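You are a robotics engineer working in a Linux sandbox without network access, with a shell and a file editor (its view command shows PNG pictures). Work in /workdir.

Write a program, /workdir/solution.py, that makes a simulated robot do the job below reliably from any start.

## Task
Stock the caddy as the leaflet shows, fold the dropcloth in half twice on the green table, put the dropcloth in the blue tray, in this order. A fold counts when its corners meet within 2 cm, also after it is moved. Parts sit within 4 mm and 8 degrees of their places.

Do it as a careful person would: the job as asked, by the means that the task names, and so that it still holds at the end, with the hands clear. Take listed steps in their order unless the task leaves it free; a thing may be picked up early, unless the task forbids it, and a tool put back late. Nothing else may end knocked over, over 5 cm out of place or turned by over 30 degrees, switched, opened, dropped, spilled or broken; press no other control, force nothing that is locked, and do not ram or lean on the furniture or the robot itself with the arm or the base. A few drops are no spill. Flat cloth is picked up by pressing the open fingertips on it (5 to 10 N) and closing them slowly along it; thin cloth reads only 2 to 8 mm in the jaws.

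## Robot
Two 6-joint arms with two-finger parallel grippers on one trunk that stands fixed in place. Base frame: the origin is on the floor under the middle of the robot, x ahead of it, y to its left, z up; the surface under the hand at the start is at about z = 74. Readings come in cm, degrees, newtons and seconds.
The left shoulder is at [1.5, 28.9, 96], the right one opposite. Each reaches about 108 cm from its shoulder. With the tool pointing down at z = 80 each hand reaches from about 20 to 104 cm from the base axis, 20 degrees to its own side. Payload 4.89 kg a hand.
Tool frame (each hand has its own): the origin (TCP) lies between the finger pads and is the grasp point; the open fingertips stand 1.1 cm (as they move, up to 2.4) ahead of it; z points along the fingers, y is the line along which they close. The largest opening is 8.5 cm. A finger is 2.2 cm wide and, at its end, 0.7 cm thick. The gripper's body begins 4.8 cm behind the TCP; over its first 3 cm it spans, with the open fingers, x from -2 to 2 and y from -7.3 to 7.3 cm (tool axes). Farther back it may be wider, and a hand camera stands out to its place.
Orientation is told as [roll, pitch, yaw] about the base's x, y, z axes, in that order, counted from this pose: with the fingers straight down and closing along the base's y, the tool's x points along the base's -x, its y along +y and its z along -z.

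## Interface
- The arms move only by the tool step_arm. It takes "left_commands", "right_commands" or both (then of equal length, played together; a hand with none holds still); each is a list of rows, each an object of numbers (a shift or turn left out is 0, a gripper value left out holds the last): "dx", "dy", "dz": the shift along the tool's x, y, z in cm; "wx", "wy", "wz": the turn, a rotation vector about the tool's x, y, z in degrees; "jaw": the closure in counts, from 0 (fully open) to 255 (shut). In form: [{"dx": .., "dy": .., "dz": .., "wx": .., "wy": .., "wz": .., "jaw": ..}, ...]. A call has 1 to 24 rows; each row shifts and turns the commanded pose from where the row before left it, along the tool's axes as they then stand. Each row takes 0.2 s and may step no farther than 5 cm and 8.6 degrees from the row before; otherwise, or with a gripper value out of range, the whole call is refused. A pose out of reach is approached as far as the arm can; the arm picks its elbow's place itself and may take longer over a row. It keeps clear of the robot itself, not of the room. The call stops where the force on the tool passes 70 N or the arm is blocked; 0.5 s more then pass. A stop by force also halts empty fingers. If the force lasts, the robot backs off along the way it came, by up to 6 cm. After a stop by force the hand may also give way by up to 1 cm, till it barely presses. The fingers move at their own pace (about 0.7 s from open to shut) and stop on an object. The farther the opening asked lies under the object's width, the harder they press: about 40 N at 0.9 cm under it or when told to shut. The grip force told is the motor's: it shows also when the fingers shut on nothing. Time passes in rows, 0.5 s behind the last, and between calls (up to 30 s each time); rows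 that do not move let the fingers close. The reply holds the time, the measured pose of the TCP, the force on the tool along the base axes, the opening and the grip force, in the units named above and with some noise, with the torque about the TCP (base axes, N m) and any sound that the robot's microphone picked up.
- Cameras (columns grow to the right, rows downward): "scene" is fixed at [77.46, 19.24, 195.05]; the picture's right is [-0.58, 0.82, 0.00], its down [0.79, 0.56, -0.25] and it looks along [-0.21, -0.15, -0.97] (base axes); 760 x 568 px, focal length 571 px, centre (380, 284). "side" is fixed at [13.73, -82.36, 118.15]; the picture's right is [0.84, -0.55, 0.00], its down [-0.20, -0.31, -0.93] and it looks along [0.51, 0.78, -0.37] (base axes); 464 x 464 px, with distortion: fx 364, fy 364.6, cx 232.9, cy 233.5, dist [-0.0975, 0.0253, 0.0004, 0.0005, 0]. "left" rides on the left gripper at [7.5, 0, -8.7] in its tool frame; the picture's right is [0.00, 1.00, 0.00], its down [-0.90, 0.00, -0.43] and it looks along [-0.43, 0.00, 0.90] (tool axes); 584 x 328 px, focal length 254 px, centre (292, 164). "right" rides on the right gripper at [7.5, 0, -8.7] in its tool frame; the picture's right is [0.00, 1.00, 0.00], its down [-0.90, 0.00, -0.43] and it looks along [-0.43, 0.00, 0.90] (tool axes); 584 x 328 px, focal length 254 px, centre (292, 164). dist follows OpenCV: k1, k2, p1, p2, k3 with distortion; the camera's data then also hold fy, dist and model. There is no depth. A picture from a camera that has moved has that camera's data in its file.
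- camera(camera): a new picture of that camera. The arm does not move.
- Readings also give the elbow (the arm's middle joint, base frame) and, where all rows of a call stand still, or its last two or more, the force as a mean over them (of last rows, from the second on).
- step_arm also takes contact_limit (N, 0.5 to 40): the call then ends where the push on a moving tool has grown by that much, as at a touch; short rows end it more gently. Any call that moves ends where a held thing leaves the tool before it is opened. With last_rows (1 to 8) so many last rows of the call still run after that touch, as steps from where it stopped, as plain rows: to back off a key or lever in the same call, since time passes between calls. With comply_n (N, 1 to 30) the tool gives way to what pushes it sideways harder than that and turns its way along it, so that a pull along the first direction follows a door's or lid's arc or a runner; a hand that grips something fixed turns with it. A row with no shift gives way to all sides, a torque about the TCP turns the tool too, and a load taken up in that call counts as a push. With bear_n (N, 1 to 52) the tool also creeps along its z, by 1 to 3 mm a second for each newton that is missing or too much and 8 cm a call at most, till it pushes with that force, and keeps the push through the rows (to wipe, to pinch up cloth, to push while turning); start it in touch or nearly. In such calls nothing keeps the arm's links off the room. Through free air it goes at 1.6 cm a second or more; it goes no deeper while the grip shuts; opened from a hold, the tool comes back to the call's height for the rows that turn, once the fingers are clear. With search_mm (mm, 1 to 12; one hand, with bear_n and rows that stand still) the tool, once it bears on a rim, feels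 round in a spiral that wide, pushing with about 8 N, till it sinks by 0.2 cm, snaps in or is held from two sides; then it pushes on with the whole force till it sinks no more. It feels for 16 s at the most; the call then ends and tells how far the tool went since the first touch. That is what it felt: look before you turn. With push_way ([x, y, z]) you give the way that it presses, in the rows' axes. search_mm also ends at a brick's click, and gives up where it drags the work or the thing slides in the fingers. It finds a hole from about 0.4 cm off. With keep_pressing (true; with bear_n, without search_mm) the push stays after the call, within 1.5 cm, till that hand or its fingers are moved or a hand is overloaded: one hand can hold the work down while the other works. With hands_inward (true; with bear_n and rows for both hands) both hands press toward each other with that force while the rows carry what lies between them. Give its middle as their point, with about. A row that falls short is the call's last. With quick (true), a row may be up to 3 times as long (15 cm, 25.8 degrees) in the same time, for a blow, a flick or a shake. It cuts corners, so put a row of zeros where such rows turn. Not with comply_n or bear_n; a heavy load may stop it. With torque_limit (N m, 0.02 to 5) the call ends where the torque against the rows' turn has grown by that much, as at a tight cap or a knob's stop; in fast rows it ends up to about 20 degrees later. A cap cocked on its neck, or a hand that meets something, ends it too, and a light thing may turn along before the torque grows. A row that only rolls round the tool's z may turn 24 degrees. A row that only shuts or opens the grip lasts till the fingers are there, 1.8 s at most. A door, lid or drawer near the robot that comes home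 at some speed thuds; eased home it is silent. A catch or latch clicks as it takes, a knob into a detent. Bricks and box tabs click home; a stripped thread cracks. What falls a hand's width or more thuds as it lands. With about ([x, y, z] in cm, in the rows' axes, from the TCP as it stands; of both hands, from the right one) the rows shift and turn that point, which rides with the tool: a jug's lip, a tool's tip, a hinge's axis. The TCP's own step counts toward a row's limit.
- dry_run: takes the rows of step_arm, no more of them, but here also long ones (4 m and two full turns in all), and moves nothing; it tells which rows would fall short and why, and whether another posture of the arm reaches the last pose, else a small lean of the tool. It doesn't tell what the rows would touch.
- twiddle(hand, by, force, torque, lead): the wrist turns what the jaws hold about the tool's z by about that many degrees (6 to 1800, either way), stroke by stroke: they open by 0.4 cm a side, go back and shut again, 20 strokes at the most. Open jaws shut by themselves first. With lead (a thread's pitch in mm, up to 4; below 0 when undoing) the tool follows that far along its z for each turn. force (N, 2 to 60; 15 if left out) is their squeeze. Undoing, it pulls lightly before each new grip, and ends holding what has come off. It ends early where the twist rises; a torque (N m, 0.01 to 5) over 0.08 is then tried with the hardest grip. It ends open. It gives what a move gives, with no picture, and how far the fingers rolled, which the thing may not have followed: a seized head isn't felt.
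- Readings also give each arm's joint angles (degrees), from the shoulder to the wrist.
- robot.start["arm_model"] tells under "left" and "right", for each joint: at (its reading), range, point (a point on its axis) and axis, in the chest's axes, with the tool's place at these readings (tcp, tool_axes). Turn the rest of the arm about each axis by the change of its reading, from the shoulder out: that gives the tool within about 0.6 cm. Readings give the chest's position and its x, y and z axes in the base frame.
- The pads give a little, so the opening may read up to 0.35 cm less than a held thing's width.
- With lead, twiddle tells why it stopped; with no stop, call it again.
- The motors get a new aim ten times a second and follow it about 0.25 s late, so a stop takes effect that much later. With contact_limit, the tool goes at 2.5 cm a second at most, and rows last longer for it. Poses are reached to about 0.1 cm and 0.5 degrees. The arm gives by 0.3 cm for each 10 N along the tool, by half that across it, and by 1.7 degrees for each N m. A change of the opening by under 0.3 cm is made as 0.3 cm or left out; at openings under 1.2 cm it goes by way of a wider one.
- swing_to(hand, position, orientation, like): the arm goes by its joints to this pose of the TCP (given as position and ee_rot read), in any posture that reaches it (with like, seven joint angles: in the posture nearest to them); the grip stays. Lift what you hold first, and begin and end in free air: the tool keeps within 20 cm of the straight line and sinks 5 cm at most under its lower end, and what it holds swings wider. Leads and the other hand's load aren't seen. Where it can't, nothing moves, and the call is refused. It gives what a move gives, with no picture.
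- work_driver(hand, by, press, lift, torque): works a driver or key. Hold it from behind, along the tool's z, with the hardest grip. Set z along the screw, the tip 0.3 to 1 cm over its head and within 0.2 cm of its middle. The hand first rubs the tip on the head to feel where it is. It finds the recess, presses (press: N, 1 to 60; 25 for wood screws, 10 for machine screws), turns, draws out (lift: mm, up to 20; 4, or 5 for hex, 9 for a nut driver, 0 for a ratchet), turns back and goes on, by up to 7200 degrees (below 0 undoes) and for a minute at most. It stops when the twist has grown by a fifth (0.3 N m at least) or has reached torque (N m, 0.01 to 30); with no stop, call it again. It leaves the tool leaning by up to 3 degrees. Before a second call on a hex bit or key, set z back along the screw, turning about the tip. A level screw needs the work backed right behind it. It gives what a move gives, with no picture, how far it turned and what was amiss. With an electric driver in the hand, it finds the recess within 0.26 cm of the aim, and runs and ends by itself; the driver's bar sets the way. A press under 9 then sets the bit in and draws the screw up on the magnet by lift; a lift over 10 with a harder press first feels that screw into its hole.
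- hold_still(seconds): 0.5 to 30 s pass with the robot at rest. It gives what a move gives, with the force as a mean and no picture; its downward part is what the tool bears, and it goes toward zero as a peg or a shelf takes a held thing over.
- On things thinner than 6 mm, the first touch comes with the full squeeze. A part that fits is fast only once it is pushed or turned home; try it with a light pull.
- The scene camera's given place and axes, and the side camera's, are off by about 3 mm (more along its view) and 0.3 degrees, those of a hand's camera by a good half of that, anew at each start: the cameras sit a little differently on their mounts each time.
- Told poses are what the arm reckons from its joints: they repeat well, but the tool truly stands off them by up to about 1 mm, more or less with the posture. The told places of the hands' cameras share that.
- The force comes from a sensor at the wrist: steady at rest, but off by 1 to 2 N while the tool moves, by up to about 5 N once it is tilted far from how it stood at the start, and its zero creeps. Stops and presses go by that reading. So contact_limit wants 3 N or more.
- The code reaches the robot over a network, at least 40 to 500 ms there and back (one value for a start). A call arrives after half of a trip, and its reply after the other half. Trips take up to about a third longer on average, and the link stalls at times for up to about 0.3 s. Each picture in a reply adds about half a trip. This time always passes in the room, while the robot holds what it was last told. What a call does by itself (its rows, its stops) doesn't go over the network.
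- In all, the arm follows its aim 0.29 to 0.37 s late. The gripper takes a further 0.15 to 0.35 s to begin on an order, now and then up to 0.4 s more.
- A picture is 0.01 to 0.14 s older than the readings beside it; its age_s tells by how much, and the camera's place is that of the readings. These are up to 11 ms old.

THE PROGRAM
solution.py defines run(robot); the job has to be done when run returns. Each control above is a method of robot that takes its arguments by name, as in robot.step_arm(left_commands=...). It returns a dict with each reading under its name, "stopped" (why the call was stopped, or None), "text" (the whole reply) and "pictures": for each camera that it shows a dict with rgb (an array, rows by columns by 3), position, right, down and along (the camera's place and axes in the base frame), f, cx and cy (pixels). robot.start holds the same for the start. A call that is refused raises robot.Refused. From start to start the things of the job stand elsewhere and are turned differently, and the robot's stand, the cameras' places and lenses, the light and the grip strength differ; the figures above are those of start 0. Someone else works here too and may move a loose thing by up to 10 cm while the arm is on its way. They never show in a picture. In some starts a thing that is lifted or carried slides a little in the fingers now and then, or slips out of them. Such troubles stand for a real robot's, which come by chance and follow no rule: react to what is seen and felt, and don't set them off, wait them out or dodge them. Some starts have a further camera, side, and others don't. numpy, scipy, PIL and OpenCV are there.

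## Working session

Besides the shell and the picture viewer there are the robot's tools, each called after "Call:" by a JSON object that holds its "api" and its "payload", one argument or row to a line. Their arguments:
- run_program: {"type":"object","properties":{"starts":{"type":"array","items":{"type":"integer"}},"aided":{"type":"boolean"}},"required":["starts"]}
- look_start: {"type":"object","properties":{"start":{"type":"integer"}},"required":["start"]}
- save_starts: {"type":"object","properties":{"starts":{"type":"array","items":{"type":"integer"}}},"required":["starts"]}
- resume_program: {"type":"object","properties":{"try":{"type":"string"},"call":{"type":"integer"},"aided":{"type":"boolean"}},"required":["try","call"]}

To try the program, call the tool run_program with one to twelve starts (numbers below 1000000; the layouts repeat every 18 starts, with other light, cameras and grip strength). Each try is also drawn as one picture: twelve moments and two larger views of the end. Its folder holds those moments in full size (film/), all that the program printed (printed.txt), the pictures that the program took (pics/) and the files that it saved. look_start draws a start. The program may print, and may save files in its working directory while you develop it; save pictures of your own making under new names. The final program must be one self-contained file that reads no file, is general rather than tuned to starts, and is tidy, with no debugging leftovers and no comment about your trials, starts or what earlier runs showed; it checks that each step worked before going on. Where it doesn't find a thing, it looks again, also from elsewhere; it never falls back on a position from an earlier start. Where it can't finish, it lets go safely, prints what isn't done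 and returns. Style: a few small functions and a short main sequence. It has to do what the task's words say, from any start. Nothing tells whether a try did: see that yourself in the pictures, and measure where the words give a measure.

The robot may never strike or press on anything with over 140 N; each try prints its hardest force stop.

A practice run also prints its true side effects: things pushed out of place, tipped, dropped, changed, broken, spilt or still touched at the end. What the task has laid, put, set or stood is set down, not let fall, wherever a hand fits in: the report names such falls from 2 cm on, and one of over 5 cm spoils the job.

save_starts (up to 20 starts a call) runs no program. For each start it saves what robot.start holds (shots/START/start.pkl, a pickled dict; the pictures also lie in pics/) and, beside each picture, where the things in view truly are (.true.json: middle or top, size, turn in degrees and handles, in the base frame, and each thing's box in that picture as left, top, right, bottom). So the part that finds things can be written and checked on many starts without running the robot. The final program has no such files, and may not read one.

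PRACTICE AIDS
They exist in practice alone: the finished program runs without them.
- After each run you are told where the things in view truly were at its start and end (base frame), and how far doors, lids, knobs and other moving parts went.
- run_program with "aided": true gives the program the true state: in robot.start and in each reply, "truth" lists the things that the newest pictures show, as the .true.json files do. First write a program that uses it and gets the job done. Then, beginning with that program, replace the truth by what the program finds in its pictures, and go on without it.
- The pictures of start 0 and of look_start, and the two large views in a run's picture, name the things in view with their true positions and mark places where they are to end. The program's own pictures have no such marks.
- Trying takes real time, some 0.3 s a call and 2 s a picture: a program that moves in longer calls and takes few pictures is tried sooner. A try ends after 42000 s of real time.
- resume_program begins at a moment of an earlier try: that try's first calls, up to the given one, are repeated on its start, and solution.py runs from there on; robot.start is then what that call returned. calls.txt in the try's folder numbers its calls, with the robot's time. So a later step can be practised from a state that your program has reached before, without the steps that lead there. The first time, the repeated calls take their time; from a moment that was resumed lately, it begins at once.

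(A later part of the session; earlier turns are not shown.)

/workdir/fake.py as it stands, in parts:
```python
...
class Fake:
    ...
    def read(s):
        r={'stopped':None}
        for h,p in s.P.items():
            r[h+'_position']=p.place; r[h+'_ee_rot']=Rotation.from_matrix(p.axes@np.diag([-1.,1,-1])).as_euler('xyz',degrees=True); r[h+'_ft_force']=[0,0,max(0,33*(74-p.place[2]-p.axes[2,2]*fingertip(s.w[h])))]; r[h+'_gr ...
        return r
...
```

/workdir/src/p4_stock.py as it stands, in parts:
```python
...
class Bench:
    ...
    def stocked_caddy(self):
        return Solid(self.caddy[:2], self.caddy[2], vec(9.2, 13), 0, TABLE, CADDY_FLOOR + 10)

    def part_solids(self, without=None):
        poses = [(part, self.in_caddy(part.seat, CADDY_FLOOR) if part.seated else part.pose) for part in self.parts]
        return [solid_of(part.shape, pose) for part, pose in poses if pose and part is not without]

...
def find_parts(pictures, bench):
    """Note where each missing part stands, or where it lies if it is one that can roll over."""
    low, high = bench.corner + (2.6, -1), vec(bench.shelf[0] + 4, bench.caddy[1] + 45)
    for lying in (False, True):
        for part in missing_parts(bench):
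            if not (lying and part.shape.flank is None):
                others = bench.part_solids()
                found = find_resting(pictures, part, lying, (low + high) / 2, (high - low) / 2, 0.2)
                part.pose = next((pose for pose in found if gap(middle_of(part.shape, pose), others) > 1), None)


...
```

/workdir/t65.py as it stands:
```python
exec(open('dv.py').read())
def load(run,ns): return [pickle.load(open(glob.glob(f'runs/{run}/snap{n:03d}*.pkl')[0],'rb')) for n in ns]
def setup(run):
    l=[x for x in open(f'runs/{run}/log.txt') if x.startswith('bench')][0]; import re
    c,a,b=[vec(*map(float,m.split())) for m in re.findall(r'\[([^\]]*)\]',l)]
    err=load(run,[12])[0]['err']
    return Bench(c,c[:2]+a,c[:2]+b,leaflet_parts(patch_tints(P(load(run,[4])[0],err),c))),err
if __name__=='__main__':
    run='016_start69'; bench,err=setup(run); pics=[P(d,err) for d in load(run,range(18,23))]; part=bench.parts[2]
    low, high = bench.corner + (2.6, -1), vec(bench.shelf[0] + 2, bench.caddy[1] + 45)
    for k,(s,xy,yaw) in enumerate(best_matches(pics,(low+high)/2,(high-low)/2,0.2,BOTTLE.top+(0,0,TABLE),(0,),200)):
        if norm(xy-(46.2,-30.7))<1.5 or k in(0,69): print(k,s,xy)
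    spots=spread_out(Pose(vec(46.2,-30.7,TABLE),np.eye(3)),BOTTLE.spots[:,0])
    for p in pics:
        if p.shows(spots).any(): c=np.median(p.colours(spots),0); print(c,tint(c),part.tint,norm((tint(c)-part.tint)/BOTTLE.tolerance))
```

```bash
cd /workdir; sed -n 261,560p src/p6_cloth.py; cat dev.py; cat xc.py; cat x2.py
```

```text
    if bunched or not all(holds_cloth(arms, hand) and arms.width(hand) > 0.145 for hand in pinches):
        let_go_of_cloth(arms, pinches)
        raise Missed("the fingers did not get a clean hold of it")


def take_hold(arms, pinches, **pinching):
    hover(arms, pinches)
    pinch_up(arms, pinches, **pinching)


def take_fin(arms, pinches):
    """Drag the doubled cloth by its fold till both layers stand up as a fin, and take that at the open edge.

    The pinches are those after the drag.
    """
    back = FIN_DRAG * unit(pinches[RIGHT].xy - pinches[LEFT].xy)
    before = {hand: pinch._replace(xy=pinch.xy + back) for hand, pinch in pinches.items()}
    hover(arms, before)
    pinch_up(arms, {LEFT: before[LEFT]})
    arms.go({hand: [fingertips_at(pinch.xy, 5, tool_axes(pinch.yaw)) for pinch in (before[hand], pinches[hand])] for hand in HANDS}, step=2)
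    note("", peek(arms, [RIGHT], "fin"))
    arms.move(RIGHT, fingertips_at(pinches[RIGHT].xy, 0.8, tool_axes(pinches[RIGHT].yaw)), step=1.5)
    play(arms, {RIGHT: np.zeros((6, 3))}, (4, 3, 2, 1, 0, 0))
    lead(arms, [{LEFT: arms.aim[LEFT], RIGHT: shifted(arms.aim[RIGHT], (0, 0, 4))}], 1.5)
    note("FIN", arms.width(LEFT), arms.width(RIGHT), peek(arms, [RIGHT], "fin"))


def let_go_of_cloth(arms, hands):
    note("RELEASE", [(hand[0], *fingertips_of(arms, hand), arms.width(hand)) for hand in hands])
    arms.grip(hands, 3.2)
    arms.go({hand: retreat(hand, arms.aim[hand]) for hand in hands}, step=(1.5, 4), width=4.5)


def lead(arms, stages, step):
    """Move the hands that hold the cloth through stages."""
    if stages:
        arms.go(in_turn(stages), step=step)
        if not all(holds_cloth(arms, hand) for hand in stages[0]):
            raise Setback("the cloth has slipped out of the fingers")


def choose(arms, bench, plans):
    """The first plan that has room and is in reach, or None."""
    return next((plan for plan in plans if possible(arms, bench, plan.hold.ways(arms, plan.lifting + plan.laying))), None)


def handle(arms, plan, take=take_hold, **pinching):
    """Pinch the cloth, lift it and lay it as planned."""
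    if plan is None:
        raise Setback("there is no room to handle it")
    note("PLAN", V.get("kind"), [pinch.xy for pinch in plan.hold.pinches.values()], plan.hold.facing, plan.hold.span, [pose.place for pose in plan.lifting[-1].values()], [pose.place for pose in (plan.lifting + plan.laying)[-1].values()], [(pinch.yaw + pinch.turn) for pinch in plan.hold.pinches.values()])
    fresh = {hand: pinch for hand, pinch in plan.hold.pinches.items() if pinch.opening}
    if fresh:
        take(arms, fresh, **pinching)
    lead(arms, plan.lifting, 3.8)
    note("", peek(arms, plan.hold.pinches, "hung", 1))
    lead(arms, plan.laying, 2.5)


def put_down(arms, bench):
    """After a setback: lay whatever the hands still hold of the cloth on the free table."""
    hands = [hand for hand in HANDS if holds_cloth(arms, hand)]
    for hand in set(HANDS) - set(hands):
        arms.grip([hand], 3.2)
        park(arms, bench, hand)
    if hands:
        hold, middle = present_hold(arms, hands), vec(bench.caddy[0] + 10, lane(bench))
        arms.go(in_turn([hold.at(hold.middle, 30, 0), hold.at(middle - (8, 0), 50), hold.at(middle + (14, 0), 6)]), step=3)
        let_go_of_cloth(arms, hands)


# ---------------------------------------------------------------- opening the cloth

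def pinch_tip(hand, tip, way=1):
    return pinch_at(hand, tip.xy + tip.inward * 4.1, tip.inward * way, 0, 5.5)


def within_reach(arms, bench, hand, pinches):
    return (pinch for pinch in pinches if possible(arms, bench, {hand: approach(arms.aim[hand], pinch)}))


def first_xs(bench):
    """Where to hang the cloth before it is drawn onto the table: beyond the near edge, if the arms reach there."""
    return max(bench.corner[0] - 8, 19) + vec(0, 3, 8, 14)


def first_pinches(sheet):
    """Pinches of the left hand at the cloth's tips, those most like a corner first."""
    tips = sorted(sheet.tips, key=lambda tip: -tip.quality - tip.xy[1] / 50)
    return [pinch_tip(LEFT, tip, way) for way, tip in product((1, -1), tips)]


def far_pinches(hand, sheet, held):
    """Pinches at the tips that lie farthest from the place where the cloth is held."""
    tips = sorted((tip for tip in sheet.tips if norm(tip.xy - held) > 21), key=lambda tip: 1.5 * min(tip.flaw, 2) - norm(tip.xy - held))
    return [pinch_tip(hand, tip, way) for tip, way in product(tips, (1, -1))]


def edge_pinches(hand, sheet, held):
    """Pinches at the flat corners from which an edge runs straight to the place where the cloth is held.

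    Each has the yaw that lets the cloth hang from that edge, and the turn that lets it hang from the corner's other edge.
    """
    side = SIDE[hand]
    for tip in sorted(sheet.tips, key=lambda tip: norm(tip.xy - held)):
        run, edge = straight_run(sheet.outline, tip.xy, side, 18) - tip.xy, held - tip.xy
        note("edge?", tip.xy, tip.flaw, norm(edge), edge[0], norm(run), unit(run) @ unit(edge))
        if tip.flaw < 1 and edge[0] > 12 and norm(run) > 10 and unit(run) @ unit(edge) > 0.93:
            if 20 < norm(edge) < 34.8:
                xy = tip.xy + 1.8 * unit(run) + 3.6 * toward(heading(run) + 90 * side)
                yield from (pinch_at(hand, xy, run, yaw * side, 5, 90 * side) for yaw in (-90, 90))
            elif 34.8 <= norm(edge) < 49:
                slant = toward(heading(tip.inward) - 30 * side)
                yield pinch_at(hand, tip.xy + 4.1 * tip.inward, slant, -150 * side, 5.5, 180 * side)


def trailing_plans(bench, hand, pinches):
    """Ways to hang the cloth from one hand and draw it over the table, so that its lowest corner trails."""
    cx, cy, _ = bench.caddy
    for pinch in pinches:
        for x, short in product(first_xs(bench), (0, 6)):
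            hold, start = Hold({hand: pinch}), vec(x, lane(bench) - 9 * SIDE[hand])
            end = vec(max(cx + 40, 80) - short, cy + (56 if hand == LEFT else 36))
            yield Plan(hold, hold.lifting(start, 58), hold.drawing(bench, start, end, 49, 17))


def hanging_plans(arms, bench, holder, turning, pinches):
    """Ways for the free hand to take a second corner, and for both hands to hang the cloth between them."""
    hand = OTHER[holder]
    for pinch in within_reach(arms, bench, hand, pinches):
        for less, x in product((0, 30) if turning else (0,), (36, 44)):
            hold = Hold({holder: kept(arms, holder, turning - less * SIDE[holder]), hand: pinch}, 0, fingertips_of(arms, holder)[1])
            yield Plan(hold, hold.lifting(vec(max(x, bench.corner[0] + 4), bench.caddy[1] + 45), 50 if hold.span < 36 else 42), [])


def pull_taut(arms):
    """Draw the hands apart till the cloth between them is just taut; returns how far apart they are then."""
    def apart(by, **options):
        arms.follow({hand: [shifted(arms.aim[hand], (0, SIDE[hand] * by / 2, 0))] for hand in HANDS}, **options)

    def tension():
        return (arms.force(RIGHT)[1] - arms.force(LEFT)[1]) / 2

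    if tension() < 3:
        apart(max(1, 55 - present_hold(arms, HANDS).span), step=0.3, contact_limit=3.5)
    note("TAUT", present_hold(arms, HANDS).span, tension())
    apart(-np.clip(0.12 * (tension() - 2), 0, 2))
    note("EASED", present_hold(arms, HANDS).span, tension(), peek(arms, HANDS, "taut", 1))
    return present_hold(arms, HANDS).span


def spreading_plans(arms, bench, span, hand):
    """Ways to draw the cloth that hangs between the hands onto the table; its edge on this hand's side is to lie clear."""
    cx, cy, _ = bench.caddy
    if span > 36:
        hang, low, right = 30, 7, cy + 19
        if hand == LEFT:
            right = np.clip(corners_of(bench.tray)[:, 1].min() - 5 - span, cy + 15, right)
        ends = [(vec(cx + far, right + side + span / 2), 0) for side, far in product((0, 2, 4, 7), (28, 24))]
    else:
        hang, low = 45, 4
        ends = ((vec(far, cy + side), facing) for far, facing, side in product(np.arange(max(cx + 39, 81), cx + 29, -3), (0, 7, 14), range(36, 54, 2))
                if lies_clear(bench, vec(far, cy + side) - 3 * toward(facing), toward(facing), 38, CLOTH_WIDTH))
    for end, facing in ends:
        hold = present_hold(arms, HANDS, facing)
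        for x in first_xs(bench) if possible(arms, bench, in_turn([hold.at(end, 20), hold.at(end, low)])) else ():
            start = end - toward(facing) * (end[0] - x) / toward(facing)[0]
            yield Plan(hold, [hold.at(start, hang + 7)], hold.drawing(bench, start, end, hang, low))


def pass_on(arms, bench, sheet, holder, turning):
    """Spread the cloth between the holder and a new corner, which is then kept; if none lies well, trail it instead.

    Returns the hand that holds it and the turn which that hand needs next, None after trailing.
    """
    hand, held = OTHER[holder], fingertips_of(arms, holder)[0]
    pinches = far_pinches(hand, sheet, held) if turning is None else edge_pinches(hand, sheet, held)
    plan = choose(arms, bench, hanging_plans(arms, bench, holder, turning or 0, pinches))
    if plan is None and turning is not None:
        park(arms, bench, hand)
        handle(arms, choose(arms, bench, trailing_plans(bench, holder, [kept(arms, holder, None)])))
        return holder, None
    handle(arms, plan)
    handle(arms, choose(arms, bench, spreading_plans(arms, bench, pull_taut(arms), hand)))
    let_go_of_cloth(arms, [holder])
    return hand, plan.hold.pinches[hand].next_turn


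def open_out(arms, bench, sheet):
    """Pass the cloth from corner to corner between the hands till it lies flat, or till its layers prove not to part."""
    park(arms, bench, RIGHT)
    pinches = within_reach(arms, bench, LEFT, first_pinches(sheet))
    handle(arms, choose(arms, bench, trailing_plans(bench, LEFT, pinches)))
    holder, turning, thick = LEFT, None, 0
    for _ in range(12):
        sheet = look_past(arms, bench, holder)
        thick = thick + 1 if arms.width(holder) > ONE_LAYER else 0
        if find_hem(sheet) is not None or thick > 4:
            break
        try:
            holder, turning = pass_on(arms, bench, sheet, holder, turning)
        except Missed as setback:
            print(f"dropcloth: {setback}")
    let_go_of_cloth(arms, [holder])


# ---------------------------------------------------------------- folding the cloth

def folding_plans(bench, ends, length, lanes, finish):
    """Ways to pinch both ends of a fold line, hang the cloth doubled from it and draw it back onto the table."""
    along, hang = unit(ends[0] - ends[1]), length / 2 - 2.5
    for x, y, yaws, tilt in product(first_xs(bench), lanes, ((90, -90), (90, 90), (-90, 90), (-90, -90)), (25, 10)):
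        start, end = vec(x, y), vec(finish, y)
        hold = Hold({hand: pinch_at(hand, point - SIDE[hand] * 2 * along, -SIDE[hand] * along, yaw, 5)
                     for hand, point, yaw in zip(HANDS, ends, yaws)}, 0, 0, 0.4)
        if lies_clear(bench, end + (3, 0), vec(1, 0), finish - bench.corner[0], norm(ends[0] - ends[1]) + 1):
            yield Plan(hold, hold.lifting(start, hang + 5), hold.drawing(bench, start, end, hang, 1.2, tilt))


def folded_corners(sheet, folds):
    """The near left and right, then the far left and right corner of the cloth, if it has the shape of so many folds."""
    corners, misfit = fit_rectangle(sheet.outline)
    near, far = corners = np.array([pair[np.argsort(-pair[:, 1])] for pair in corners[np.argsort(corners[:, 0])].reshape(2, 2, 2)])
    deeper, wider = norm(far - near) - FOLDED_SIZE[folds][0], norm(near[0] - near[1]) - FOLDED_SIZE[folds][1]
    apart = np.hypot(2 * max(deeper.max(), 0), max(wider, 0))
    note("FOLD", folds, norm(far - near), norm(corners[:, 0] - corners[:, 1]), misfit, "apart", apart)
    return corners if misfit < 1.2 and apart < 1.8 and min(*deeper, wider) > -1.1 else None


def fold_lengthwise(arms, bench, hem):
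    """Make the first fold, half the cloth's length from the hem."""
    ends = hem + toward(heading(hem[0] - hem[1]) - 90) * CLOTH_LENGTH / 2
    finish = np.clip(62, bench.corner[0] + 29, bench.corner[0] + 36)
    handle(arms, choose(arms, bench, folding_plans(bench, ends, CLOTH_LENGTH, lane(bench) + vec(0, 2, -2), finish)), bunch=0.55)
    let_go_of_cloth(arms, HANDS)


def fold_across(arms, bench, corners):
    """Make the second fold, and lay it so that there is room to turn it toward the tray."""
    lanes = bench.caddy[1] + vec(31, 34, 37, 40)
    in_line = bench.tray.xy[0] + 35 * np.sin(np.radians(bench.tray.yaw))
    finish = np.clip(in_line - 5, max(bench.corner[0] + 22, 48), min(bench.corner[0] + 36, 72))
    ends = corners.mean(1)[::-1]
    handle(arms, choose(arms, bench, folding_plans(bench, ends + FIN_DRAG * unit(ends[0] - ends[1]), CLOTH_WIDTH, lanes, finish)), take_fin)
    let_go_of_cloth(arms, HANDS)


def carrying_plans(bench, corners):
    """Ways for the left hand to take all layers by the second fold, and to draw them low over the tray's rim."""
    near, far = corners.mean(1)
    inward, way = unit(near - far), toward(bench.tray.yaw + 90)
    for last, yaw in product((7.5, 7.2, 6.8), (0, 180)):
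        hold = Hold({LEFT: pinch_at(LEFT, far + 0.7 * inward, inward, yaw, 5)._replace(bias=inward)}, bench.tray.yaw)
        start = bench.tray.xy - 22 * way
        lifting = [hold.at(hold.middle - 3 * inward, 3, 0.1), hold.at(hold.middle - 5 * inward + 9 * way, 3.5, 0.5), hold.at(start, 5.5)]
        yield Plan(hold, lifting, [hold.at(bench.tray.xy + ahead * way, height) for ahead, height in ((-16, 6.5), (-7, 6.5), (3, 3.5), (last, 1.3))])


def put_in_tray(arms, bench, corners):
    park(arms, bench, RIGHT)
    find_tray(arms, bench)
    handle(arms, choose(arms, bench, carrying_plans(bench, corners)), force=10)
    let_go_of_cloth(arms, [LEFT])
    sheet = see_cloth(look_down(arms, {LEFT: bench.tray.xy + (5, 0)}, 45), bench)
    note("IN TRAY", sheet and (sheet.area, gap(sheet.outline @ np.eye(2, 3) + (0, 0, TABLE + 2), [bench.tray]).max(), fit_rectangle(sheet.outline)))
    if not (sheet and 340 < sheet.area < 520 and gap(sheet.outline @ np.eye(2, 3) + (0, 0, TABLE + 2), [bench.tray]).max() < 0.5):
        raise Setback("it does not lie folded in the tray")


def stow_cloth(arms, bench):
    """Open the cloth, fold it twice and put it in the tray; begin again wherever it does not look as it should."""
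    find_tray(arms, bench)
    steps, done = (fold_lengthwise, fold_across, put_in_tray), 0
    for attempt in range(24):
        try:
            sheet = look_at_cloth(arms, bench)
            corners = folded_corners(sheet, done) if done else find_hem(sheet)
            note("STATE", done, corners is not None, score(arms, done))
            if corners is None:
                done = 0
                open_out(arms, bench, sheet)
            else:
                steps[done](arms, bench, corners)
                done += 1
        except Setback as setback:
            print(f"dropcloth: {setback}")
            put_down(arms, bench)
        if done == len(steps):
            return
    raise Unfinished("the dropcloth is not folded and in the tray")

# dev hooks
import pickle as _pk, time as _tm, sys as _sys, builtins as _bi
np.set_printoptions(precision=2,suppress=True,linewidth=200)
_LOG=open('log.txt','w',buffering=1); _T0=_tm.time(); _N=[0]
def _f(x):
    if isinstance(x,(float,np.floating)): return f'{x:.2f}'
    if isinstance(x,(list,tuple)): return '('+' '.join(map(_f,x))+')'
    return str(x)
def _who():
    f=_sys._getframe(2); n=[]
    while f and len(n)<2:
        c=f.f_code.co_name
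        if c not in('send','follow','go','move','feel','grip','look','view','_look','<listcomp>','rise'): n.append(c)
        f=f.f_back
    return n[0]
def note(*a):
    if isinstance(a[0],dict) and 'stopped' in a[0]:
        r=a[0]
        for h in a[1]: _bi.print('  >',_who(),h[0],len(a[1][h]),r[h+'_position'],r[h+'_ee_rot'],'F',r[h+'_ft_force'],'w',r[h+'_grip_width'],r[h+'_grip_force'],'t',r['time_s'],round(_tm.time()-_T0),(r['stopped'] or '')[:110],file=_LOG)
    else: _bi.print(*map(_f,a),file=_LOG)
def print(*a): _bi.print(*a); note('PRINT',*a)
def _look(self,hand):
    r=self.robot.camera(camera=hand); d=r['pictures'][hand]; _N[0]+=1; tag=_who(); self.truth=r.get('truth')
    _pk.dump(dict(pic=d,truth=r.get('truth'),tcp=tuple(self.pose(hand)),w=self.width(hand),tag=tag,hand=hand,err=self.camera_error[hand]),open(f'snap{_N[0]:03d}_{tag}.pkl','wb'))
    note('  snap',_N[0],tag,hand[0])
    return Picture(d,self.pose(hand),self.width(hand)).correct(self.camera_error[hand])
Arms.look=_look
_reaches=Arms.reaches
def _r(self,ways):
    ok=_reaches(self,ways)
    if not ok: note('  unreachable',[(h[0],[p.place for p in w]) for h,w in ways.items()])
    return ok
Arms.reaches=_r
import traceback
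V=dict(pics=('taut','shaken'))
def begin(robot):
    if 'left_position' not in robot.start: robot.start=robot.hold_still(seconds=0.5)
    return Arms(robot)
def truth(arms,tag=''):
    for t in getattr(arms,'truth',None) or []:
        if t['name']=='dropcloth':
            c=np.array(t['own_corners']); note('CLOTH',tag,c.tolist(),t['lies_open'],t['top_z'],'sides',norm(c-np.roll(c,-1,0)),'diag',norm(c[:2]-c[2:])); return c
def peek(arms,hands,tag,n=2):
    if tag in V['pics']:
        for h in list(hands)[:n]: arms.look(h)
        truth(arms,tag)
    return ''
def score(arms,done):
    V['pics']=('taut','shaken')
    c=truth(arms,'state')
    if c is None or not done: return ''
    D=norm(c[:,None]-c); A=D.max(); np.fill_diagonal(D,99); e=D.min(1).max() if done==1 else A
    _bi.print('F%d %.1f'%(done,e),end='; '); return 'ERR%d %.2f'%(done,e)
def with_pics(f):
    def g(*a): V['pics']=('pinched','hung','fin'); return f(*a)
    return g
fold_lengthwise,fold_across,put_in_tray=map(with_pics,(fold_lengthwise,fold_across,put_in_tray))
def print(*a): note('PRINT',*a); _bi.print(str(a[0])[:44],end='; ')
BUDGET=135*60
class Late(Exception): pass
_choose=choose
def choose(arms,bench,plans):
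    V['kind']=k=plans.__name__
    if _tm.time()-_T0>BUDGET+(15*60 if k in('folding_plans','carrying_plans','spreading_plans') else 0): raise Late()
    p=_choose(arms,bench,plans)
    if p: _bi.print(k[0],end='')
    return p
def run(robot):
    arms=begin(robot)
    try:
        arms.move(LEFT, Pose(vec(45, 45, 108), tool_axes()))
        bench=study_bench(arms)
        try: stock_caddy(arms,bench)
        except Unfinished as e: print(e)
        note('STOCKED',[p.seated for p in bench.parts])
        stow_cloth(arms,bench); score(arms,3); _bi.print('DONE',end='; '); note('DONE')
        if _tm.time()-_T0<BUDGET-15*60:
            try: open_out(arms,bench,look_at_cloth(arms,bench),True)
            except Setback as e: print(e); put_down(arms,bench)
            stow_cloth(arms,bench); score(arms,3); _bi.print('DONE2')
    except Late: _bi.print('late')
    except Exception as e: note('EXC',traceback.format_exc()); _bi.print('EXC',repr(e)[:90])
```

```bash
cd /workdir; python3 - <<'E'
import re
p='src/p4_stock.py'; s=open(p).read()
s=s.replace("""                others = bench.part_solids()
""","""                others = bench.part_solids() + [bench.stocked_caddy()] * lying
""")
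open(p,'w').write(s)
p='src/p6_cloth.py'; s=open(p).read()
s=s.replace("apart = np.hypot(2 * max(deeper.max(), 0), max(wider, 0))","apart = np.hypot(np.maximum(deeper, 0).sum(), max(wider, 0))")
s=s.replace("misfit < 1.2 and apart < 1.8","misfit < 1 and apart < 2")
open(p,'w').write(s)
E
cat t52.py; cat t67.py; ls runs | tail -30; grep -h "seated?" runs/02[67]_*/log.txt | awk '{print $NF}' | sort -n | head -8; grep -c . /dev/null; for s in 126 128 130 131 132 133 134 137 138 140 142 143; do echo == $s; grep -E "^PRINT|^FOLD|^STATE [12]|^DONE" runs/027_start$s/log.txt | cut -c1-110 | uniq -c | head -30; done
```

```text
import re,sys,numpy as np
run=sys.argv[1]
def arrs(l): return [np.array(list(map(float,m.split()))) for m in re.findall(r'\[([^\]]*)\]',l)]
def cl(l): return np.array([list(map(float,m.split())) for m in re.findall(r'\(([-\d. ]+)\)',l)[:4]])
for s in sys.argv[2:]:
    L=open(f'runs/{run}_start{s}/log.txt').read().split('\n'); print('==',s); row=''; c=None; sn=0
    for i,l in enumerate(L):
        if l.startswith('  snap'): sn=l.split()[1]
        if l.startswith('CLOTH seen'): c=cl(l); op=l.split('))')[1].split()[0]; row+=' open %s'%op; print(row); row=''
        if l.startswith('PINCH') and c is not None:
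            m=re.match(r'PINCH \(\((\w) \[([^\]]*)\] (\S+) (\S+)',l); xy=np.array(list(map(float,m.group(2).split()))); d=np.linalg.norm(c[:,:2]-xy,axis=1)
            row+='%s c%d(%.1f,next %.0f) yaw%4.0f w%s'%(m.group(1),d.argmin(),d.min(),np.sort(d)[1],float(m.group(3)),m.group(4))
        if l.startswith('TAUT'): row+=' taut %s/%s'%tuple(l.split()[1:3])
        if l.startswith('CLOTH taut') or l.startswith('CLOTH shaken'): row+=' %s#%s z%s'%(l.split()[1][0],sn,np.round(cl(l)[:,2]-74).astype(int).tolist())
        if l.startswith('RELEASE'): row+=' rel '+''.join(re.findall(r'\((\w) \[',l))
        if l.startswith('PRINT'): row+=' !'+l[6:50]
        if l.startswith('STATE'): row+=l.strip()+' '
    print(row)
__name__='x'; exec(open('t65.py').read())
def note(*a):
    if a[0]=='found': print('   ',*a[1:3],[(s,xy,round(y)) for s,xy,y in a[3]])
for run,ns,seated in (('014_start53',range(32,37),range(5)),('027_start130',range(13,18),()),('016_start69',range(18,23),(0,1))):
    bench,err=setup(run); ds_=load(run,ns); pics=[P(d,err) for d in ds_]; t0=time.time()
    for k in seated: bench.parts[k].seated=True
    find_parts(pics,bench); print(run,time.time()-t0,[(p.name[:8],p.pose and (middle_of(p.shape,p.pose),bool(lies(p.pose)))) for p in bench.parts if not p.seated])
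    print([(t['centre'],t['yaw'],t['tilt']) for d in ds_[3:4] for t in d['truth'] if t.get('tilt',0)>20])
025_start95
026_start108
026_start109
026_start110
026_start111
026_start114
026_start117
026_start118
026_start120
026_start121
026_start122
026_start123
026_start124
027_start126
027_start128
027_start130
027_start131
027_start132
027_start133
027_start134
027_start137
027_start138
027_start140
027_start142
027_start143
028_start132
029_start132
030_start132
031_start132
032_start132
0.70
0.72
0.73
0.73
0.73
0.73
0.74
0.74
0
== 126
      1 PRINT dropcloth: the cloth has slipped out of the fingers
      1 FOLD 1 [25.16 25.47] [35.62 35.55] 0.43 apart 0.45
      1 STATE 1 True ERR1 0.94
      1 FOLD 2 [17.32 18.7 ] [25.42 26.11] 0.60 apart 2.09
      1 STATE 2 False ERR2 1.42
      1 PRINT dropcloth: there is no room to handle it
== 128
      1 PRINT dropcloth: the fingers did not get a clean hold of it
      2 PRINT dropcloth: a pose is out of reach
      1 PRINT dropcloth: stopped in row 2 (left hand): the held thing left the tool; the commanded pose is now the mea
      1 PRINT dropcloth: stopped in row 5 (left hand): the held thing left the tool; the commanded pose is now the mea
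      1 PRINT dropcloth: stopped in row 4 (left hand): the held thing left the tool; the commanded pose is now the mea
      1 PRINT dropcloth: stopped in row 5 (left hand): the held thing left the tool; the commanded pose is now the mea
== 130
      1 PRINT sanding block: stopped in row 8 (right hand): the held thing left the tool; the commanded pose is now th
      7 PRINT roller sleeve: it was not found
      1 PRINT the roller sleeve is not in the caddy
      1 PRINT dropcloth: the fingers did not get a clean hold of it
      1 FOLD 1 [25.69 24.4 ] [33.68 34.78] 2.01 apart 0.88
      1 STATE 1 False ERR1 2.41
      1 PRINT dropcloth: the cloth has slipped out of the fingers
== 131
      1 PRINT sample pot: the fingers did not get hold of it
      1 FOLD 1 [25.48 25.56] [36.69 35.27] 1.41 apart 1.34
      1 STATE 1 False ERR1 2.79
== 132
      1 FOLD 1 [25.49 25.38] [35.86 35.58] 0.52 apart 0.60
      1 STATE 1 True ERR1 0.71
      1 FOLD 2 [30.33 14.75] [30.38 28.8 ] 3.11 apart 25.84
      1 STATE 2 False ERR2 26.93
      1 FOLD 1 [25.16 25.48] [36.18 35.25] 0.51 apart 0.82
      1 STATE 1 True ERR1 0.46
      1 FOLD 2 [33.91 15.28] [36.97 26.66] 5.00 apart 34.51
      1 STATE 2 False ERR2 28.94
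== 133
      1 PRINT sample pot: it was not found
      1 FOLD 1 [25.73 25.8 ] [35.59 35.4 ] 0.64 apart 1.11
      1 STATE 1 True ERR1 1.72
      1 FOLD 2 [17.97 17.98] [25.39 25.82] 0.31 apart 0.66
      1 STATE 2 True ERR2 1.14
      1 DONE
      1 FOLD 1 [25.63 25.58] [35.83 35.44] 0.48 apart 0.83
      1 STATE 1 True ERR1 1.47
      1 FOLD 2 [32.11 12.06] [31.35 28.71] 4.01 apart 29.53
      1 STATE 2 False ERR2 23.23
== 134
      1 FOLD 1 [25.04 25.94] [36.62 35.06] 1.34 apart 1.78
      1 STATE 1 False ERR1 3.54
      1 FOLD 1 [25.74 25.72] [35.84 35.57] 0.53 apart 1.04
      1 STATE 1 True ERR1 1.06
      1 FOLD 2 [26.38 16.79] [32.88 25.81] 6.26 apart 19.00
      1 STATE 2 False ERR2 24.76
      1 PRINT dropcloth: there is no room to handle it
== 137
      1 FOLD 1 [25.4 25.4] [35.95 36.02] 0.39 apart 0.54
      1 STATE 1 True ERR1 0.73
      1 FOLD 2 [27.44 14.96] [29.97 25.96] 4.43 apart 20.10
      1 STATE 2 False ERR2 28.08
      1 PRINT dropcloth: there is no room to handle it
== 138
      1 FOLD 1 [25.53 25.71] [36.07 35.34] 0.64 apart 1.09
      1 STATE 1 True ERR1 0.86
      1 FOLD 2 [28.6  17.26] [36.   24.89] 5.74 apart 24.34
      1 STATE 2 False ERR2 24.33
== 140
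      1 PRINT tape roll: the fingers did not get hold of it
      6 PRINT tape roll: it was not found
      1 PRINT the tape roll is not in the caddy
     23 PRINT dropcloth: there is no room to handle it
== 142
      1 FOLD 1 [24.92 25.85] [37.61 35.72] 1.85 apart 2.43
      1 STATE 1 False ERR1 3.73
      1 FOLD 1 [25.34 25.52] [35.79 35.48] 0.48 apart 0.61
      1 STATE 1 True ERR1 0.88
      1 FOLD 2 [29.64 16.02] [27.76 29.98] 3.45 apart 24.09
      1 STATE 2 False ERR2 26.21
== 143
      1 FOLD 1 [25.35 25.41] [35.82 35.75] 0.40 apart 0.45
      1 STATE 1 True ERR1 0.84
      1 FOLD 2 [29.07 14.32] [30.93 36.34] 7.30 apart 23.50
      1 STATE 2 False ERR2 24.78
```

```bash
cd /workdir; python3 t52.py 027 126 128 131 134 137 140 | cut -c1-260; python3 t67.py 2>&1 | tail -22 | cut -c1-250
```

```text
== 126
 open 0.18
STATE 0 False l c3(3.9,next 9) yaw  48 w0.26 open 0.29
r c1(4.3,next 12) yaw -38 w0.53 taut 45.88/3.30 t#51 z[15, 41, 17, 35] rel l open 0.54
l c0(4.6,next 11) yaw -91 w0.13 !dropcloth: the cloth has slipped out of the  rel r open 0.19
STATE 0 False l c3(1.6,next 5) yaw  44 w0.33 open 0.34
r c2(3.6,next 4) yaw -43 w0.53 taut 44.96/3.60 t#58 z[25, 41, 14, 32] rel l open 0.57
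l c2(4.2,next 25) yaw -33 w0.23 taut 28.89/2.65 t#61 z[5, 48, 49, 4] rel r open 0.79
r c3(4.2,next 25) yaw  63 w0.20 taut 44.03/2.60 t#64 z[11, 14, 42, 41] rel l open 0.72
l c0(4.3,next 24) yaw  -4 w0.23 taut 30.82/2.30 t#67 z[48, 4, 3, 49] rel r open 0.89
 rel l open 0.91
STATE 0 True l c0(19.0,next 25) yaw 106 w0.23 rel lr open 0.51
STATE 1 True ERR1 0.94 l c3(28.5,next 29) yaw  -1 w0.59 rel lr open 0.25
STATE 2 False ERR2 1.42 l c2(26.5,next 27) yaw -44 w0.23 open 0.17
 !dropcloth: there is no room to handle it rel l open 0.20
STATE 0 False l c2(6.9,next 10) yaw -45 w0.33 open 0.22

== 128
 open 0.17
STATE 0 False l c3(4.2,next 8) yaw  34 w1.20 open 0.38
r c1(4.0,next 15) yaw -59 w0.24 taut 50.65/2.85 t#51 z[14, 41, 20, 35] rel l open 0.63
l c0(4.1,next 20) yaw-103 w0.00 rel l !dropcloth: the fingers did not get a clean h open 0.64
l c0(4.4,next 20) yaw-107 w0.24 !dropcloth: a pose is out of reach rel lr open 0.41
STATE 0 False l c3(3.9,next 5) yaw  48 w0.24 open 0.37
r c2(8.3,next 14) yaw -19 w0.24 taut 43.59/4.40 t#60 z[25, 19, 42, 30] rel l open 0.45
 open 0.30
l c0(4.2,next 6) yaw  89 w0.24 taut 50.02/2.95 t#65 z[41, 22, 42, 18] rel r open 0.37
r c3(3.8,next 21) yaw  55 w0.32 taut 24.12/2.35 t#68 z[49, 11, 4, 49] rel l open 0.65
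l c2(4.0,next 25) yaw -45 w0.24 !dropcloth: a pose is out of reach rel lr open 0.38
STATE 0 False l c2(3.7,next 12) yaw -57 w0.12 !dropcloth: stopped in row 2 (left hand): the open 0.18
STATE 0 False  !dropcloth: stopped in row 5 (left hand): the open 0.19
STATE 0 False  !dropcloth: stopped in row 4 (left hand): the open 0.19
STATE 0 False  !dropcloth: stopped in row 5 (left hand): the open 0.19
STATE 0 False l c3(4.4,next 9) yaw-128 w0.20 open 0.44

== 131
 !sample pot: the fingers did not get hold of  open 0.17
STATE 0 False l c3(4.4,next 6) yaw  82 w1.22 open 0.30
r c1(4.4,next 15) yaw -81 w0.27 taut 46.07/3.75 t#59 z[18, 40, 19, 33] rel l open 0.54
l c0(4.3,next 5) yaw -90 w0.19 taut 36.66/2.85 t#62 z[48, 48, 22, 21] rel r open 0.81
r c3(4.6,next 23) yaw  -2 w0.23 taut 29.59/2.70 t#65 z[48, 3, 4, 49] rel l open 0.91
 rel r open 0.94
STATE 0 True l c0(24.2,next 25) yaw  95 w0.23 rel lr open 0.51
STATE 1 False ERR1 2.79 l c1(20.7,next 23) yaw -35 w0.42 open 0.24
r c2(4.5,next 5) yaw -62 w0.27 taut 35.05/2.75 t#85 z[38, 38, 48, 49] rel l open 0.28
l c0(6.5,next 11) yaw -53 w0.46 taut 19.82/2.05 t#88 z[26, 18, 48, 52] rel r open 0.43
r c1(19.6,next 23) yaw   7 w0.23 taut 29.29/2.50 t#91 z[23, 32, 28, 33] rel l open 0.41
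l c0(4.1,next 14) yaw -35 w0.23 taut 27.27/2.70 t#94 z[48, 33, 14, 21] rel r open 0.59
 open 0.32
r c2(4.3,next 10) yaw -72 w0.23 taut 53.91/2.75 t#99 z[40, 18, 40, 19] rel l open 0.46
l c1(3.6,next 20) yaw -45 w0.23 taut 27.78/1.75 t#102 z[4, 48, 48, 11] rel r open 0.63

== 134
 open 0.18
STATE 0 False l c3(4.0,next 10) yaw  77 w0.29 open 0.33
r c1(4.1,next 12) yaw -48 w0.24 taut 48.69/3.40 t#51 z[17, 41, 21, 35] rel l open 0.57
l c0(4.2,next 18) yaw-101 w0.19 taut 41.42/4.05 t#54 z[42, 41, 16, 13] rel r open 0.75
r c3(3.0,next 24) yaw   4 w0.24 taut 29.65/2.95 t#57 z[50, 6, 4, 49] rel l open 0.85
 rel r open 0.88
STATE 0 True l c0(18.5,next 25) yaw 102 w0.24 rel lr open 0.51
STATE 1 False ERR1 3.54 l c1(19.3,next 22) yaw -47 w0.19 open 0.20
r c3(4.2,next 6) yaw -93 w0.24 taut 37.49/1.85 t#79 z[38, 37, 16, 48] rel l open 0.47
l c2(4.1,next 21) yaw -96 w0.19 taut 41.14/3.50 t#82 z[14, 12, 42, 40] rel r open 0.76
r c1(3.9,next 24) yaw   5 w0.24 taut 29.34/2.25 t#85 z[4, 48, 50, 4] rel l open 0.88
 rel r open 0.89
STATE 0 True l c2(20.7,next 25) yaw 103 w0.24 rel lr open 0.51
STATE 1 True ERR1 1.06 l c0(28.7,next 29) yaw  -0 w0.56 rel lr open 0.33
STATE 2 False ERR2 24.76 l c2(23.4,next 24) yaw -47 w0.29 open 0.13
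 !dropcloth: there is no room to handle it rel l open 0.18
STATE 0 False l c1(3.6,next 5) yaw  46 w0.48 open 0.18

== 137
 open 0.19
STATE 0 False l c3(3.9,next 7) yaw  82 w0.29 open 0.25
r c1(5.2,next 7) yaw-101 w0.43 taut 44.59/2.65 t#51 z[20, 39, 18, 35] rel l open 0.44
l c2(4.1,next 11) yaw -38 w0.24 taut 27.70/2.50 t#54 z[18, 47, 50, 5] rel r open 0.54
r c3(4.3,next 8) yaw  69 w0.24 taut 42.21/3.00 t#57 z[13, 13, 42, 40] rel l open 0.70
 open 0.34
l c1(4.4,next 20) yaw  43 w0.41 taut 52.35/2.40 t#62 z[18, 41, 22, 42] rel r open 0.48
r c2(4.4,next 19) yaw  52 w0.24 taut 23.79/2.65 t#65 z[11, 49, 50, 4] rel l open 0.53
l c3(3.9,next 7) yaw -56 w0.24 taut 43.56/3.10 t#68 z[12, 13, 42, 41] rel r open 0.76
r c0(4.2,next 22) yaw   4 w0.24 taut 29.83/2.25 t#71 z[48, 4, 3, 49] rel l open 0.89
 rel r open 0.91
STATE 0 True l c3(17.4,next 25) yaw  89 w0.24 rel lr open 0.51
STATE 1 True ERR1 0.73 l c1(28.9,next 29) yaw  -0 w0.36 rel lr open 0.32
STATE 2 False ERR2 28.08 l c3(24.0,next 25) yaw -48 w0.53 open 0.14
 !dropcloth: there is no room to handle it rel l open 0.16
STATE 0 False l c1(16.2,next 17) yaw -28 w0.24 open 0.17

== 140
 !tape roll: the fingers did not get hold of i !tape roll: it was not found !tape roll: it was not found !tape roll: it was not found !tape roll: it was not found !tape roll: it was not found !tape roll: it was not found !the tape roll is not in the caddy open
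STATE 0 False l c3(4.5,next 5) yaw   3 w0.20 open 0.30
r c1(4.7,next 22) yaw -29 w0.36 taut 47.87/2.75 t#57 z[15, 40, 20, 40] rel l open 0.55
l c0(3.9,next 13) yaw-102 w0.23 taut 39.11/2.55 t#60 z[42, 40, 14, 13] rel r open 0.70
r c3(4.2,next 23) yaw   1 w0.26 taut 29.71/1.65 t#63 z[50, 6, 4, 49] rel l open 0.88
 rel r open 0.90
STATE 0 True  !dropcloth: there is no room to handle it open 0.90
STATE 0 True  !dropcloth: there is no room to handle it open 0.90
STATE 0 True  !dropcloth: there is no room to handle it open 0.90
STATE 0 True  !dropcloth: there is no room to handle it open 0.90
STATE 0 True  !dropcloth: there is no room to handle it open 0.90
STATE 0 True  !dropcloth: there is no room to handle it open 0.90
STATE 0 True  !dropcloth: there is no room to handle it open 0.90
STATE 0 True  !dropcloth: there is no room to handle it open 0.90
STATE 0 True  !dropcloth: there is no room to handle it open 0.90
STATE 0 True  !dropcloth: there is no room to handle it open 0.90
STATE 0 True  !dropcloth: there is no room to handle it open 0.90
STATE 0 True  !dropcloth: there is no room to handle it open 0.90
STATE 0 True  !dropcloth: there is no room to handle it open 0.90
STATE 0 True  !dropcloth: there is no room to handle it open 0.90
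STATE 0 True  !dropcloth: there is no room to handle it open 0.90
STATE 0 True  !dropcloth: there is no room to handle it open 0.90
STATE 0 True  !dropcloth: there is no room to handle it open 0.90
STATE 0 True  !dropcloth: there is no room to handle it open 0.90
STATE 0 True  !dropcloth: there is no room to handle it open 0.90
STATE 0 True  !dropcloth: there is no room to handle it open 0.90
STATE 0 True  !dropcloth: there is no room to handle it open 0.90
STATE 0 True  !dropcloth: there is no room to handle it open 0.90
STATE 0 True  !dropcloth: there is no room to handle it
[([60.9, -28.8, 76.2], -39.0, 89)]
    sanding block False [(np.float64(1.49), array([ 72.82, -36.32]), 61), (np.float64(1.06), array([ 29.58, -31.84]), -91), (np.float64(1.04), array([ 29.61, -33.51]), -89)]
    tape roll False [(np.float64(1.78), array([69.43, -6.05]), 1)]
    filler bottle False [(np.float64(1.57), array([ 71.44, -24.04]), 0), (np.float64(0.75), array([60.65, 13.77]), 0), (np.float64(0.56), array([ 69.83, -27.01]), 0)]
    roller sleeve False [(np.float64(1.63), array([ 53.35, -18.77]), 1), (np.float64(0.88), array([ 35.69, -19.38]), -2), (np.float64(0.8), array([ 35.62, -29.7 ]), 0)]
    roller sleeve False [(np.float64(1.63), array([ 53.35, -18.77]), 1), (np.float64(0.88), array([ 35.69, -19.38]), -2), (np.float64(0.8), array([ 35.62, -29.7 ]), 0)]
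    sample pot False [(np.float64(1.57), array([ 55.87, -41.23]), 0), (np.float64(0.55), array([68.84, -9.93]), 0), (np.float64(0.58), array([67.1, -7.6]), 0)]
    sample pot False [(np.float64(1.67), array([ 55.21, -27.09]), -2)]
    sample pot False [(np.float64(1.67), array([ 45.32, -47.22]), 3), (np.float64(0.63), array([ 45.23, -46.12]), 0), (np.float64(0.52), array([ 45.11, -40.94]), 0)]
    sample pot False [(np.float64(1.43), array([50.84, -0.53]), -3), (np.float64(0.75), array([ 35.03, -29.08]), -1), (np.float64(0.81), array([ 35.01, -24.76]), -1)]
    roller sleeve True [(np.float64(1.31), array([ 42.84, -38.71]), 0), (np.float64(1.3), array([ 42.82, -38.72]), -180), (np.float64(1.22), array([ 70.09, -28.77]), 28)]
027_start130 47.62795829772949 [('sanding ', (array([ 72.82, -36.32,  77.3 ]), False)), ('tape rol', (array([69.43, -6.05, 75.8 ]), False)), ('filler b', (array([ 71.44, -24.04,  79.  ]), False)), ('roller s', (array([ 53.35, -18.77,  79.  ]), False)
[([70.0, -28.7, 75.7], 118.0, 90)]
    filler bottle False [(np.float64(1.41), array([ 46.15, -30.77]), -4), (np.float64(0.69), array([ 46.9 , -10.18]), 0), (np.float64(0.85), array([ 76.77, -24.2 ]), 0)]
    roller sleeve False [(np.float64(1.85), array([ 69.55, -44.4 ]), 3), (np.float64(1.79), array([ 61.62, -52.3 ]), 1), (np.float64(0.93), array([ 35.54, -44.52]), 0)]
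    roller sleeve False [(np.float64(1.85), array([ 69.55, -44.4 ]), 3), (np.float64(1.79), array([ 61.62, -52.3 ]), 1), (np.float64(0.93), array([ 35.54, -44.52]), 0)]
    sample pot False [(np.float64(1.78), array([ 53.42, -52.05]), -2), (np.float64(0.71), array([ 71.5 , -47.07]), 1)]
    sample pot False [(np.float64(1.67), array([ 43.64, -21.24]), 0)]
    sample pot False [(np.float64(1.69), array([ 58.11, -63.56]), -1)]
    sample pot False [(np.float64(1.75), array([ 52.38, -41.18]), -2), (np.float64(0.86), array([ 78.52, -43.61]), 0), (np.float64(0.9), array([ 34.84, -44.71]), 0)]
016_start69 28.521159887313843 [('filler b', (array([ 46.15, -30.77,  79.  ]), False)), ('roller s', (array([ 69.55, -44.4 ,  79.  ]), False)), ('roller s', (array([ 61.62, -52.3 ,  79.  ]), False)), ('sample p', (array([ 53.42, -52.05,  76.9 ]), Fal
[]
```

```bash
cd /workdir; grep -n "out of reach" runs/027_start128/log.txt; n=$(grep -n "out of reach" runs/027_start128/log.txt | head -1 | cut -d: -f1); sed -n "$((n-22)),$((n+45))p" runs/027_start128/log.txt | grep -v "snap\|^$" | cut -c1-260
```

```text
327:PRINT dropcloth: a pose is out of reach
513:PRINT dropcloth: a pose is out of reach
  > let_go_of_cloth l 8 [38.28, 29.14, 95.72] [0.2, -0.3, -103.5] F [-0.2, 0.3, 0.0] w 4.48 0.1 t 430.3 2614 
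PRINT dropcloth: the fingers did not get a clean hold of it
  > look_down l 14 [45.86, 21.02, 117.45] [0.1, 14.9, 0.1] F [0.2, 1.1, -0.6] w 1.48 0.0 t 434.4 2664 
  > look_down l 3 [36.69, 21.07, 117.43] [0.1, 14.7, 0.2] F [0.3, 0.6, -0.4] w 1.48 0.0 t 436.4 2692 
CLOTH seen ((34.30 29.90 74.10) (62.20 -4.70 79.80) (49.00 12.00 74.10) (63.30 45.90 78.00)) 0.64 83.30 sides [44.81 22.04 37.   33.35] diag [23.16 50.64]
sheet 843.00 False (([34.63 30.13] 0.62)) False
edge? [34.63 30.13] 0.62 43.84 27.47 17.70 0.98
  unreachable ((r ([62.1  -4.03 83.47] [62.1  -4.03 83.47] [62.1  -4.03 83.47] [62.1  -4.03 83.47] [62.1  -4.03 83.47] [ 62.27  -4.27 104.47] [ 54.68  -3.34 118.47] [ 45.44  -1.43 118.47] [ 36.     1.42 118.47] [ 36.     1.42 123.17] [ 36.     1.42 135.17])) (
PLAN hanging_plans ([62.1  -4.03] [38.55 28.92]) 0 41.10 ([ 44.     1.42 118.47] [ 44.    42.52 118.47]) ([ 44.     1.42 118.47] [ 44.    42.52 118.47]) (0.00 -150.00)
  > press_on l 20 [38.57, 28.8, 77.56] [-0.3, -0.4, -107.4] F [0.0, 0.2, 0.3] w 5.48 0.1 t 442.6 2776 
 
  > press_on l 5 [38.6, 28.8, 76.15] [-0.3, -0.4, -107.4] F [-0.5, -0.3, 5.2] w 5.52 0.7 t 444.6 2805 
  > play l 3 [38.61, 28.8, 76.15] [-0.3, -0.3, -107.4] F [-0.9, -0.2, 7.0] w 5.55 1.2 t 446.0 2823 
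  > play l 13 [38.61, 28.72, 76.66] [0.1, -0.3, -107.2] F [1.7, -0.1, 2.0] w 0.24 22.6 t 450.9 2886 
  > take_hold l 3 [38.48, 28.76, 78.91] [0.0, -0.4, -107.2] F [0.4, 0.1, 0.2] w 0.24 23.1 t 452.5 2903 
PINCH ((l [38.55 28.92] -107.16 0.24 23.10)) False 
  > lead r 15 [43.94, 1.49, 118.41] [-0.2, 0.0, 0.0] F [-0.1, 1.1, -0.3] w 0.24 22.7 t 456.6 2950 
  > lead l 15 [44.13, 42.54, 118.45] [0.1, 0.0, -150.1] F [-0.1, -0.5, -0.2] w 0.24 23.0 t 456.6 2950 
 
  unreachable ((l ([ 44.    49.47 118.47])) (r ([ 44.    -5.53 118.47])))
PRINT dropcloth: a pose is out of reach
  > put_down l 24 [50.39, 36.41, 97.98] [0.1, 0.1, -150.1] F [0.0, 0.1, 0.5] w 0.24 22.9 t 462.8 3025 
  > put_down r 24 [50.35, -4.52, 97.95] [-0.2, 0.0, 0.0] F [-0.8, 0.6, -0.1] w 0.24 23.0 t 462.8 3025 
  > put_down l 6 [58.15, 36.29, 82.39] [0.1, 0.1, -150.1] F [0.0, -0.1, 0.3] w 0.24 22.4 t 464.8 3050 
  > put_down r 6 [58.04, -4.59, 82.39] [-0.2, 0.0, 0.0] F [-0.5, 0.7, 0.0] w 0.24 22.6 t 464.8 3050 
RELEASE ((l [58.16 36.29] 5.92 0.24) (r [58.1  -4.54] 6.00 0.24))
  > let_go_of_cloth l 1 [58.14, 36.3, 82.39] [0.1, 0.0, -150.1] F [0.0, 0.2, 0.5] w 3.25 0.1 t 466.4 3065 
  > let_go_of_cloth r 1 [58.03, -4.6, 82.39] [-0.2, 0.0, 0.0] F [-0.6, 0.4, 0.0] w 3.25 0.0 t 466.4 3065 
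  > let_go_of_cloth l 8 [58.21, 36.39, 99.07] [0.1, -0.4, -150.1] F [-0.1, -0.1, 0.1] w 4.52 0.0 t 469.9 3074 
  > let_go_of_cloth r 8 [58.05, -4.45, 98.98] [-0.2, 0.0, 0.0] F [-0.5, 0.4, 0.2] w 4.56 0.1 t 469.9 3074 
  > look_down l 19 [48.9, 31.14, 113.67] [-0.1, 15.1, 0.0] F [0.3, 0.7, 0.2] w 1.52 0.1 t 475.2 3088 
  > look_down r 19 [48.78, 1.06, 113.62] [0.0, 15.1, 0.0] F [-1.2, 0.0, 0.3] w 1.44 0.0 t 475.2 3088 
CLOTH seen ((53.80 37.20 74.20) (55.00 -7.90 74.10) (51.60 -7.90 74.10) (46.60 41.70 74.10)) 0.41 77.70 sides [45.12  3.4  49.85  8.49] diag [45.15 50.31]
sheet 743.77 True (([48.18 -8.42] 0.28) ([62.65 41.5 ] 0.27) ([46.89 42.34] 0.37)) False
CLOTH state ((53.80 37.20 74.20) (55.00 -7.90 74.10) (51.60 -7.90 74.10) (46.60 41.70 74.10)) 0.41 77.70 sides [45.12  3.4  49.85  8.49] diag [45.15 50.31]
STATE 0 False 
  > park r 8 [41.91, -33.89, 112.09] [0.1, 0.2, -0.2] F [-0.3, 0.7, 0.2] w 1.44 0.1 t 478.4 3098 
PLAN trailing_plans ([49.94 39.6 ]) 0 0.00 ([ 19.     7.01 134.47]) ([80.   32.97 93.47]) (0.00)
  > press_on l 13 [49.97, 39.65, 77.61] [0.2, 0.3, 47.9] F [-0.3, 0.2, 0.9] w 5.52 0.1 t 482.4 3110 
 
  > press_on l 5 [50.02, 39.66, 76.24] [0.2, 0.3, 47.9] F [0.1, -0.1, 3.8] w 5.55 0.2 t 484.4 3125 
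  > play l 3 [49.99, 39.7, 76.19] [0.2, 0.2, 47.9] F [-0.6, -0.7, 7.1] w 5.64 1.4 t 485.9 3144 
  > skim l 5 [49.96, 39.68, 76.63] [0.2, 0.3, 47.9] F [-0.3, 0.4, 0.4] w 5.52 0.1 t 487.8 3166 
  > play l 13 [49.98, 39.68, 77.06] [0.2, 0.3, 47.9] F [-0.2, 0.1, 0.6] w 0.24 23.0 t 517.1 3441 
  > skim l 1 [49.98, 39.68, 77.06] [0.2, 0.3, 47.9] F [-0.5, 0.3, 0.6] w 0.24 22.8 t 518.1 3453 
SKIM 0.70 ((0.24 22.80))
  > take_hold l 3 [49.92, 39.67, 79.55] [0.2, 0.3, 47.9] F [0.2, 0.1, -0.1] w 0.24 22.8 t 519.7 3470 
PINCH ((l [49.94 39.6 ] 48.02 0.24 22.80)) False 
  > lead l 24 [19.1, 7.32, 134.74] [-0.3, 0.4, -0.1] F [0.1, 0.1, -0.4] w 0.24 22.7 t 525.5 3528 
 
  > lead l 24 [60.33, 24.62, 104.64] [0.2, -0.2, 0.0] F [-0.3, 0.2, -0.2] w 0.24 22.5 t 531.3 3587 
  > lead l 10 [80.14, 33.06, 93.56] [0.2, -0.1, 0.0] F [0.0, -0.2, -0.4] w 0.24 23.3 t 534.1 3613 
  unreachable ((r ([ 63.85  11.01 117.56])))
  > look_down r 11 [56.06, 10.93, 118.78] [-0.2, 5.1, -0.2] F [-0.5, 0.3, -0.3] w 1.44 0.0 t 538.5 3660 
  > look_down r 3 [44.95, 11.06, 117.41] [0.3, 15.0, 0.4] F [-1.2, 0.2, -0.4] w 1.44 0.1 t 541.4 3694 
CLOTH seen ((88.70 27.10 75.00) (37.60 24.00 74.40) (39.00 17.20 74.10) (78.80 36.70 80.60)) 0.37 92.40 sides [51.2   6.95 44.79 14.88] diag [50.68 43.56]
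sheet 745.10 False (([44.3   8.37] 0.31)) False
PLAN hanging_plans ([80.   32.97] [45.62 12.25]) 0 43.59 ([ 36.    43.76 118.47] [ 36.     0.18 118.47]) ([ 36.    43.76 118.47] [ 36.     0.18 118.47]) (0.00 0.00)
  > press_on r 11 [45.75, 12.48, 77.38] [0.2, 0.0, -18.4] F [-0.6, 0.4, 1.0] w 5.45 0.0 t 545.5 3740 
 
  > press_on r 4 [45.67, 12.26, 76.2] [0.2, 0.0, -19.0] F [-0.6, 0.8, 4.2] w 5.48 0.3 t 547.3 3761 
  > play r 3 [45.69, 12.29, 76.17] [0.0, 0.0, -19.0] F [-1.9, 0.1, 8.0] w 5.52 1.5 t 548.7 3776 
```

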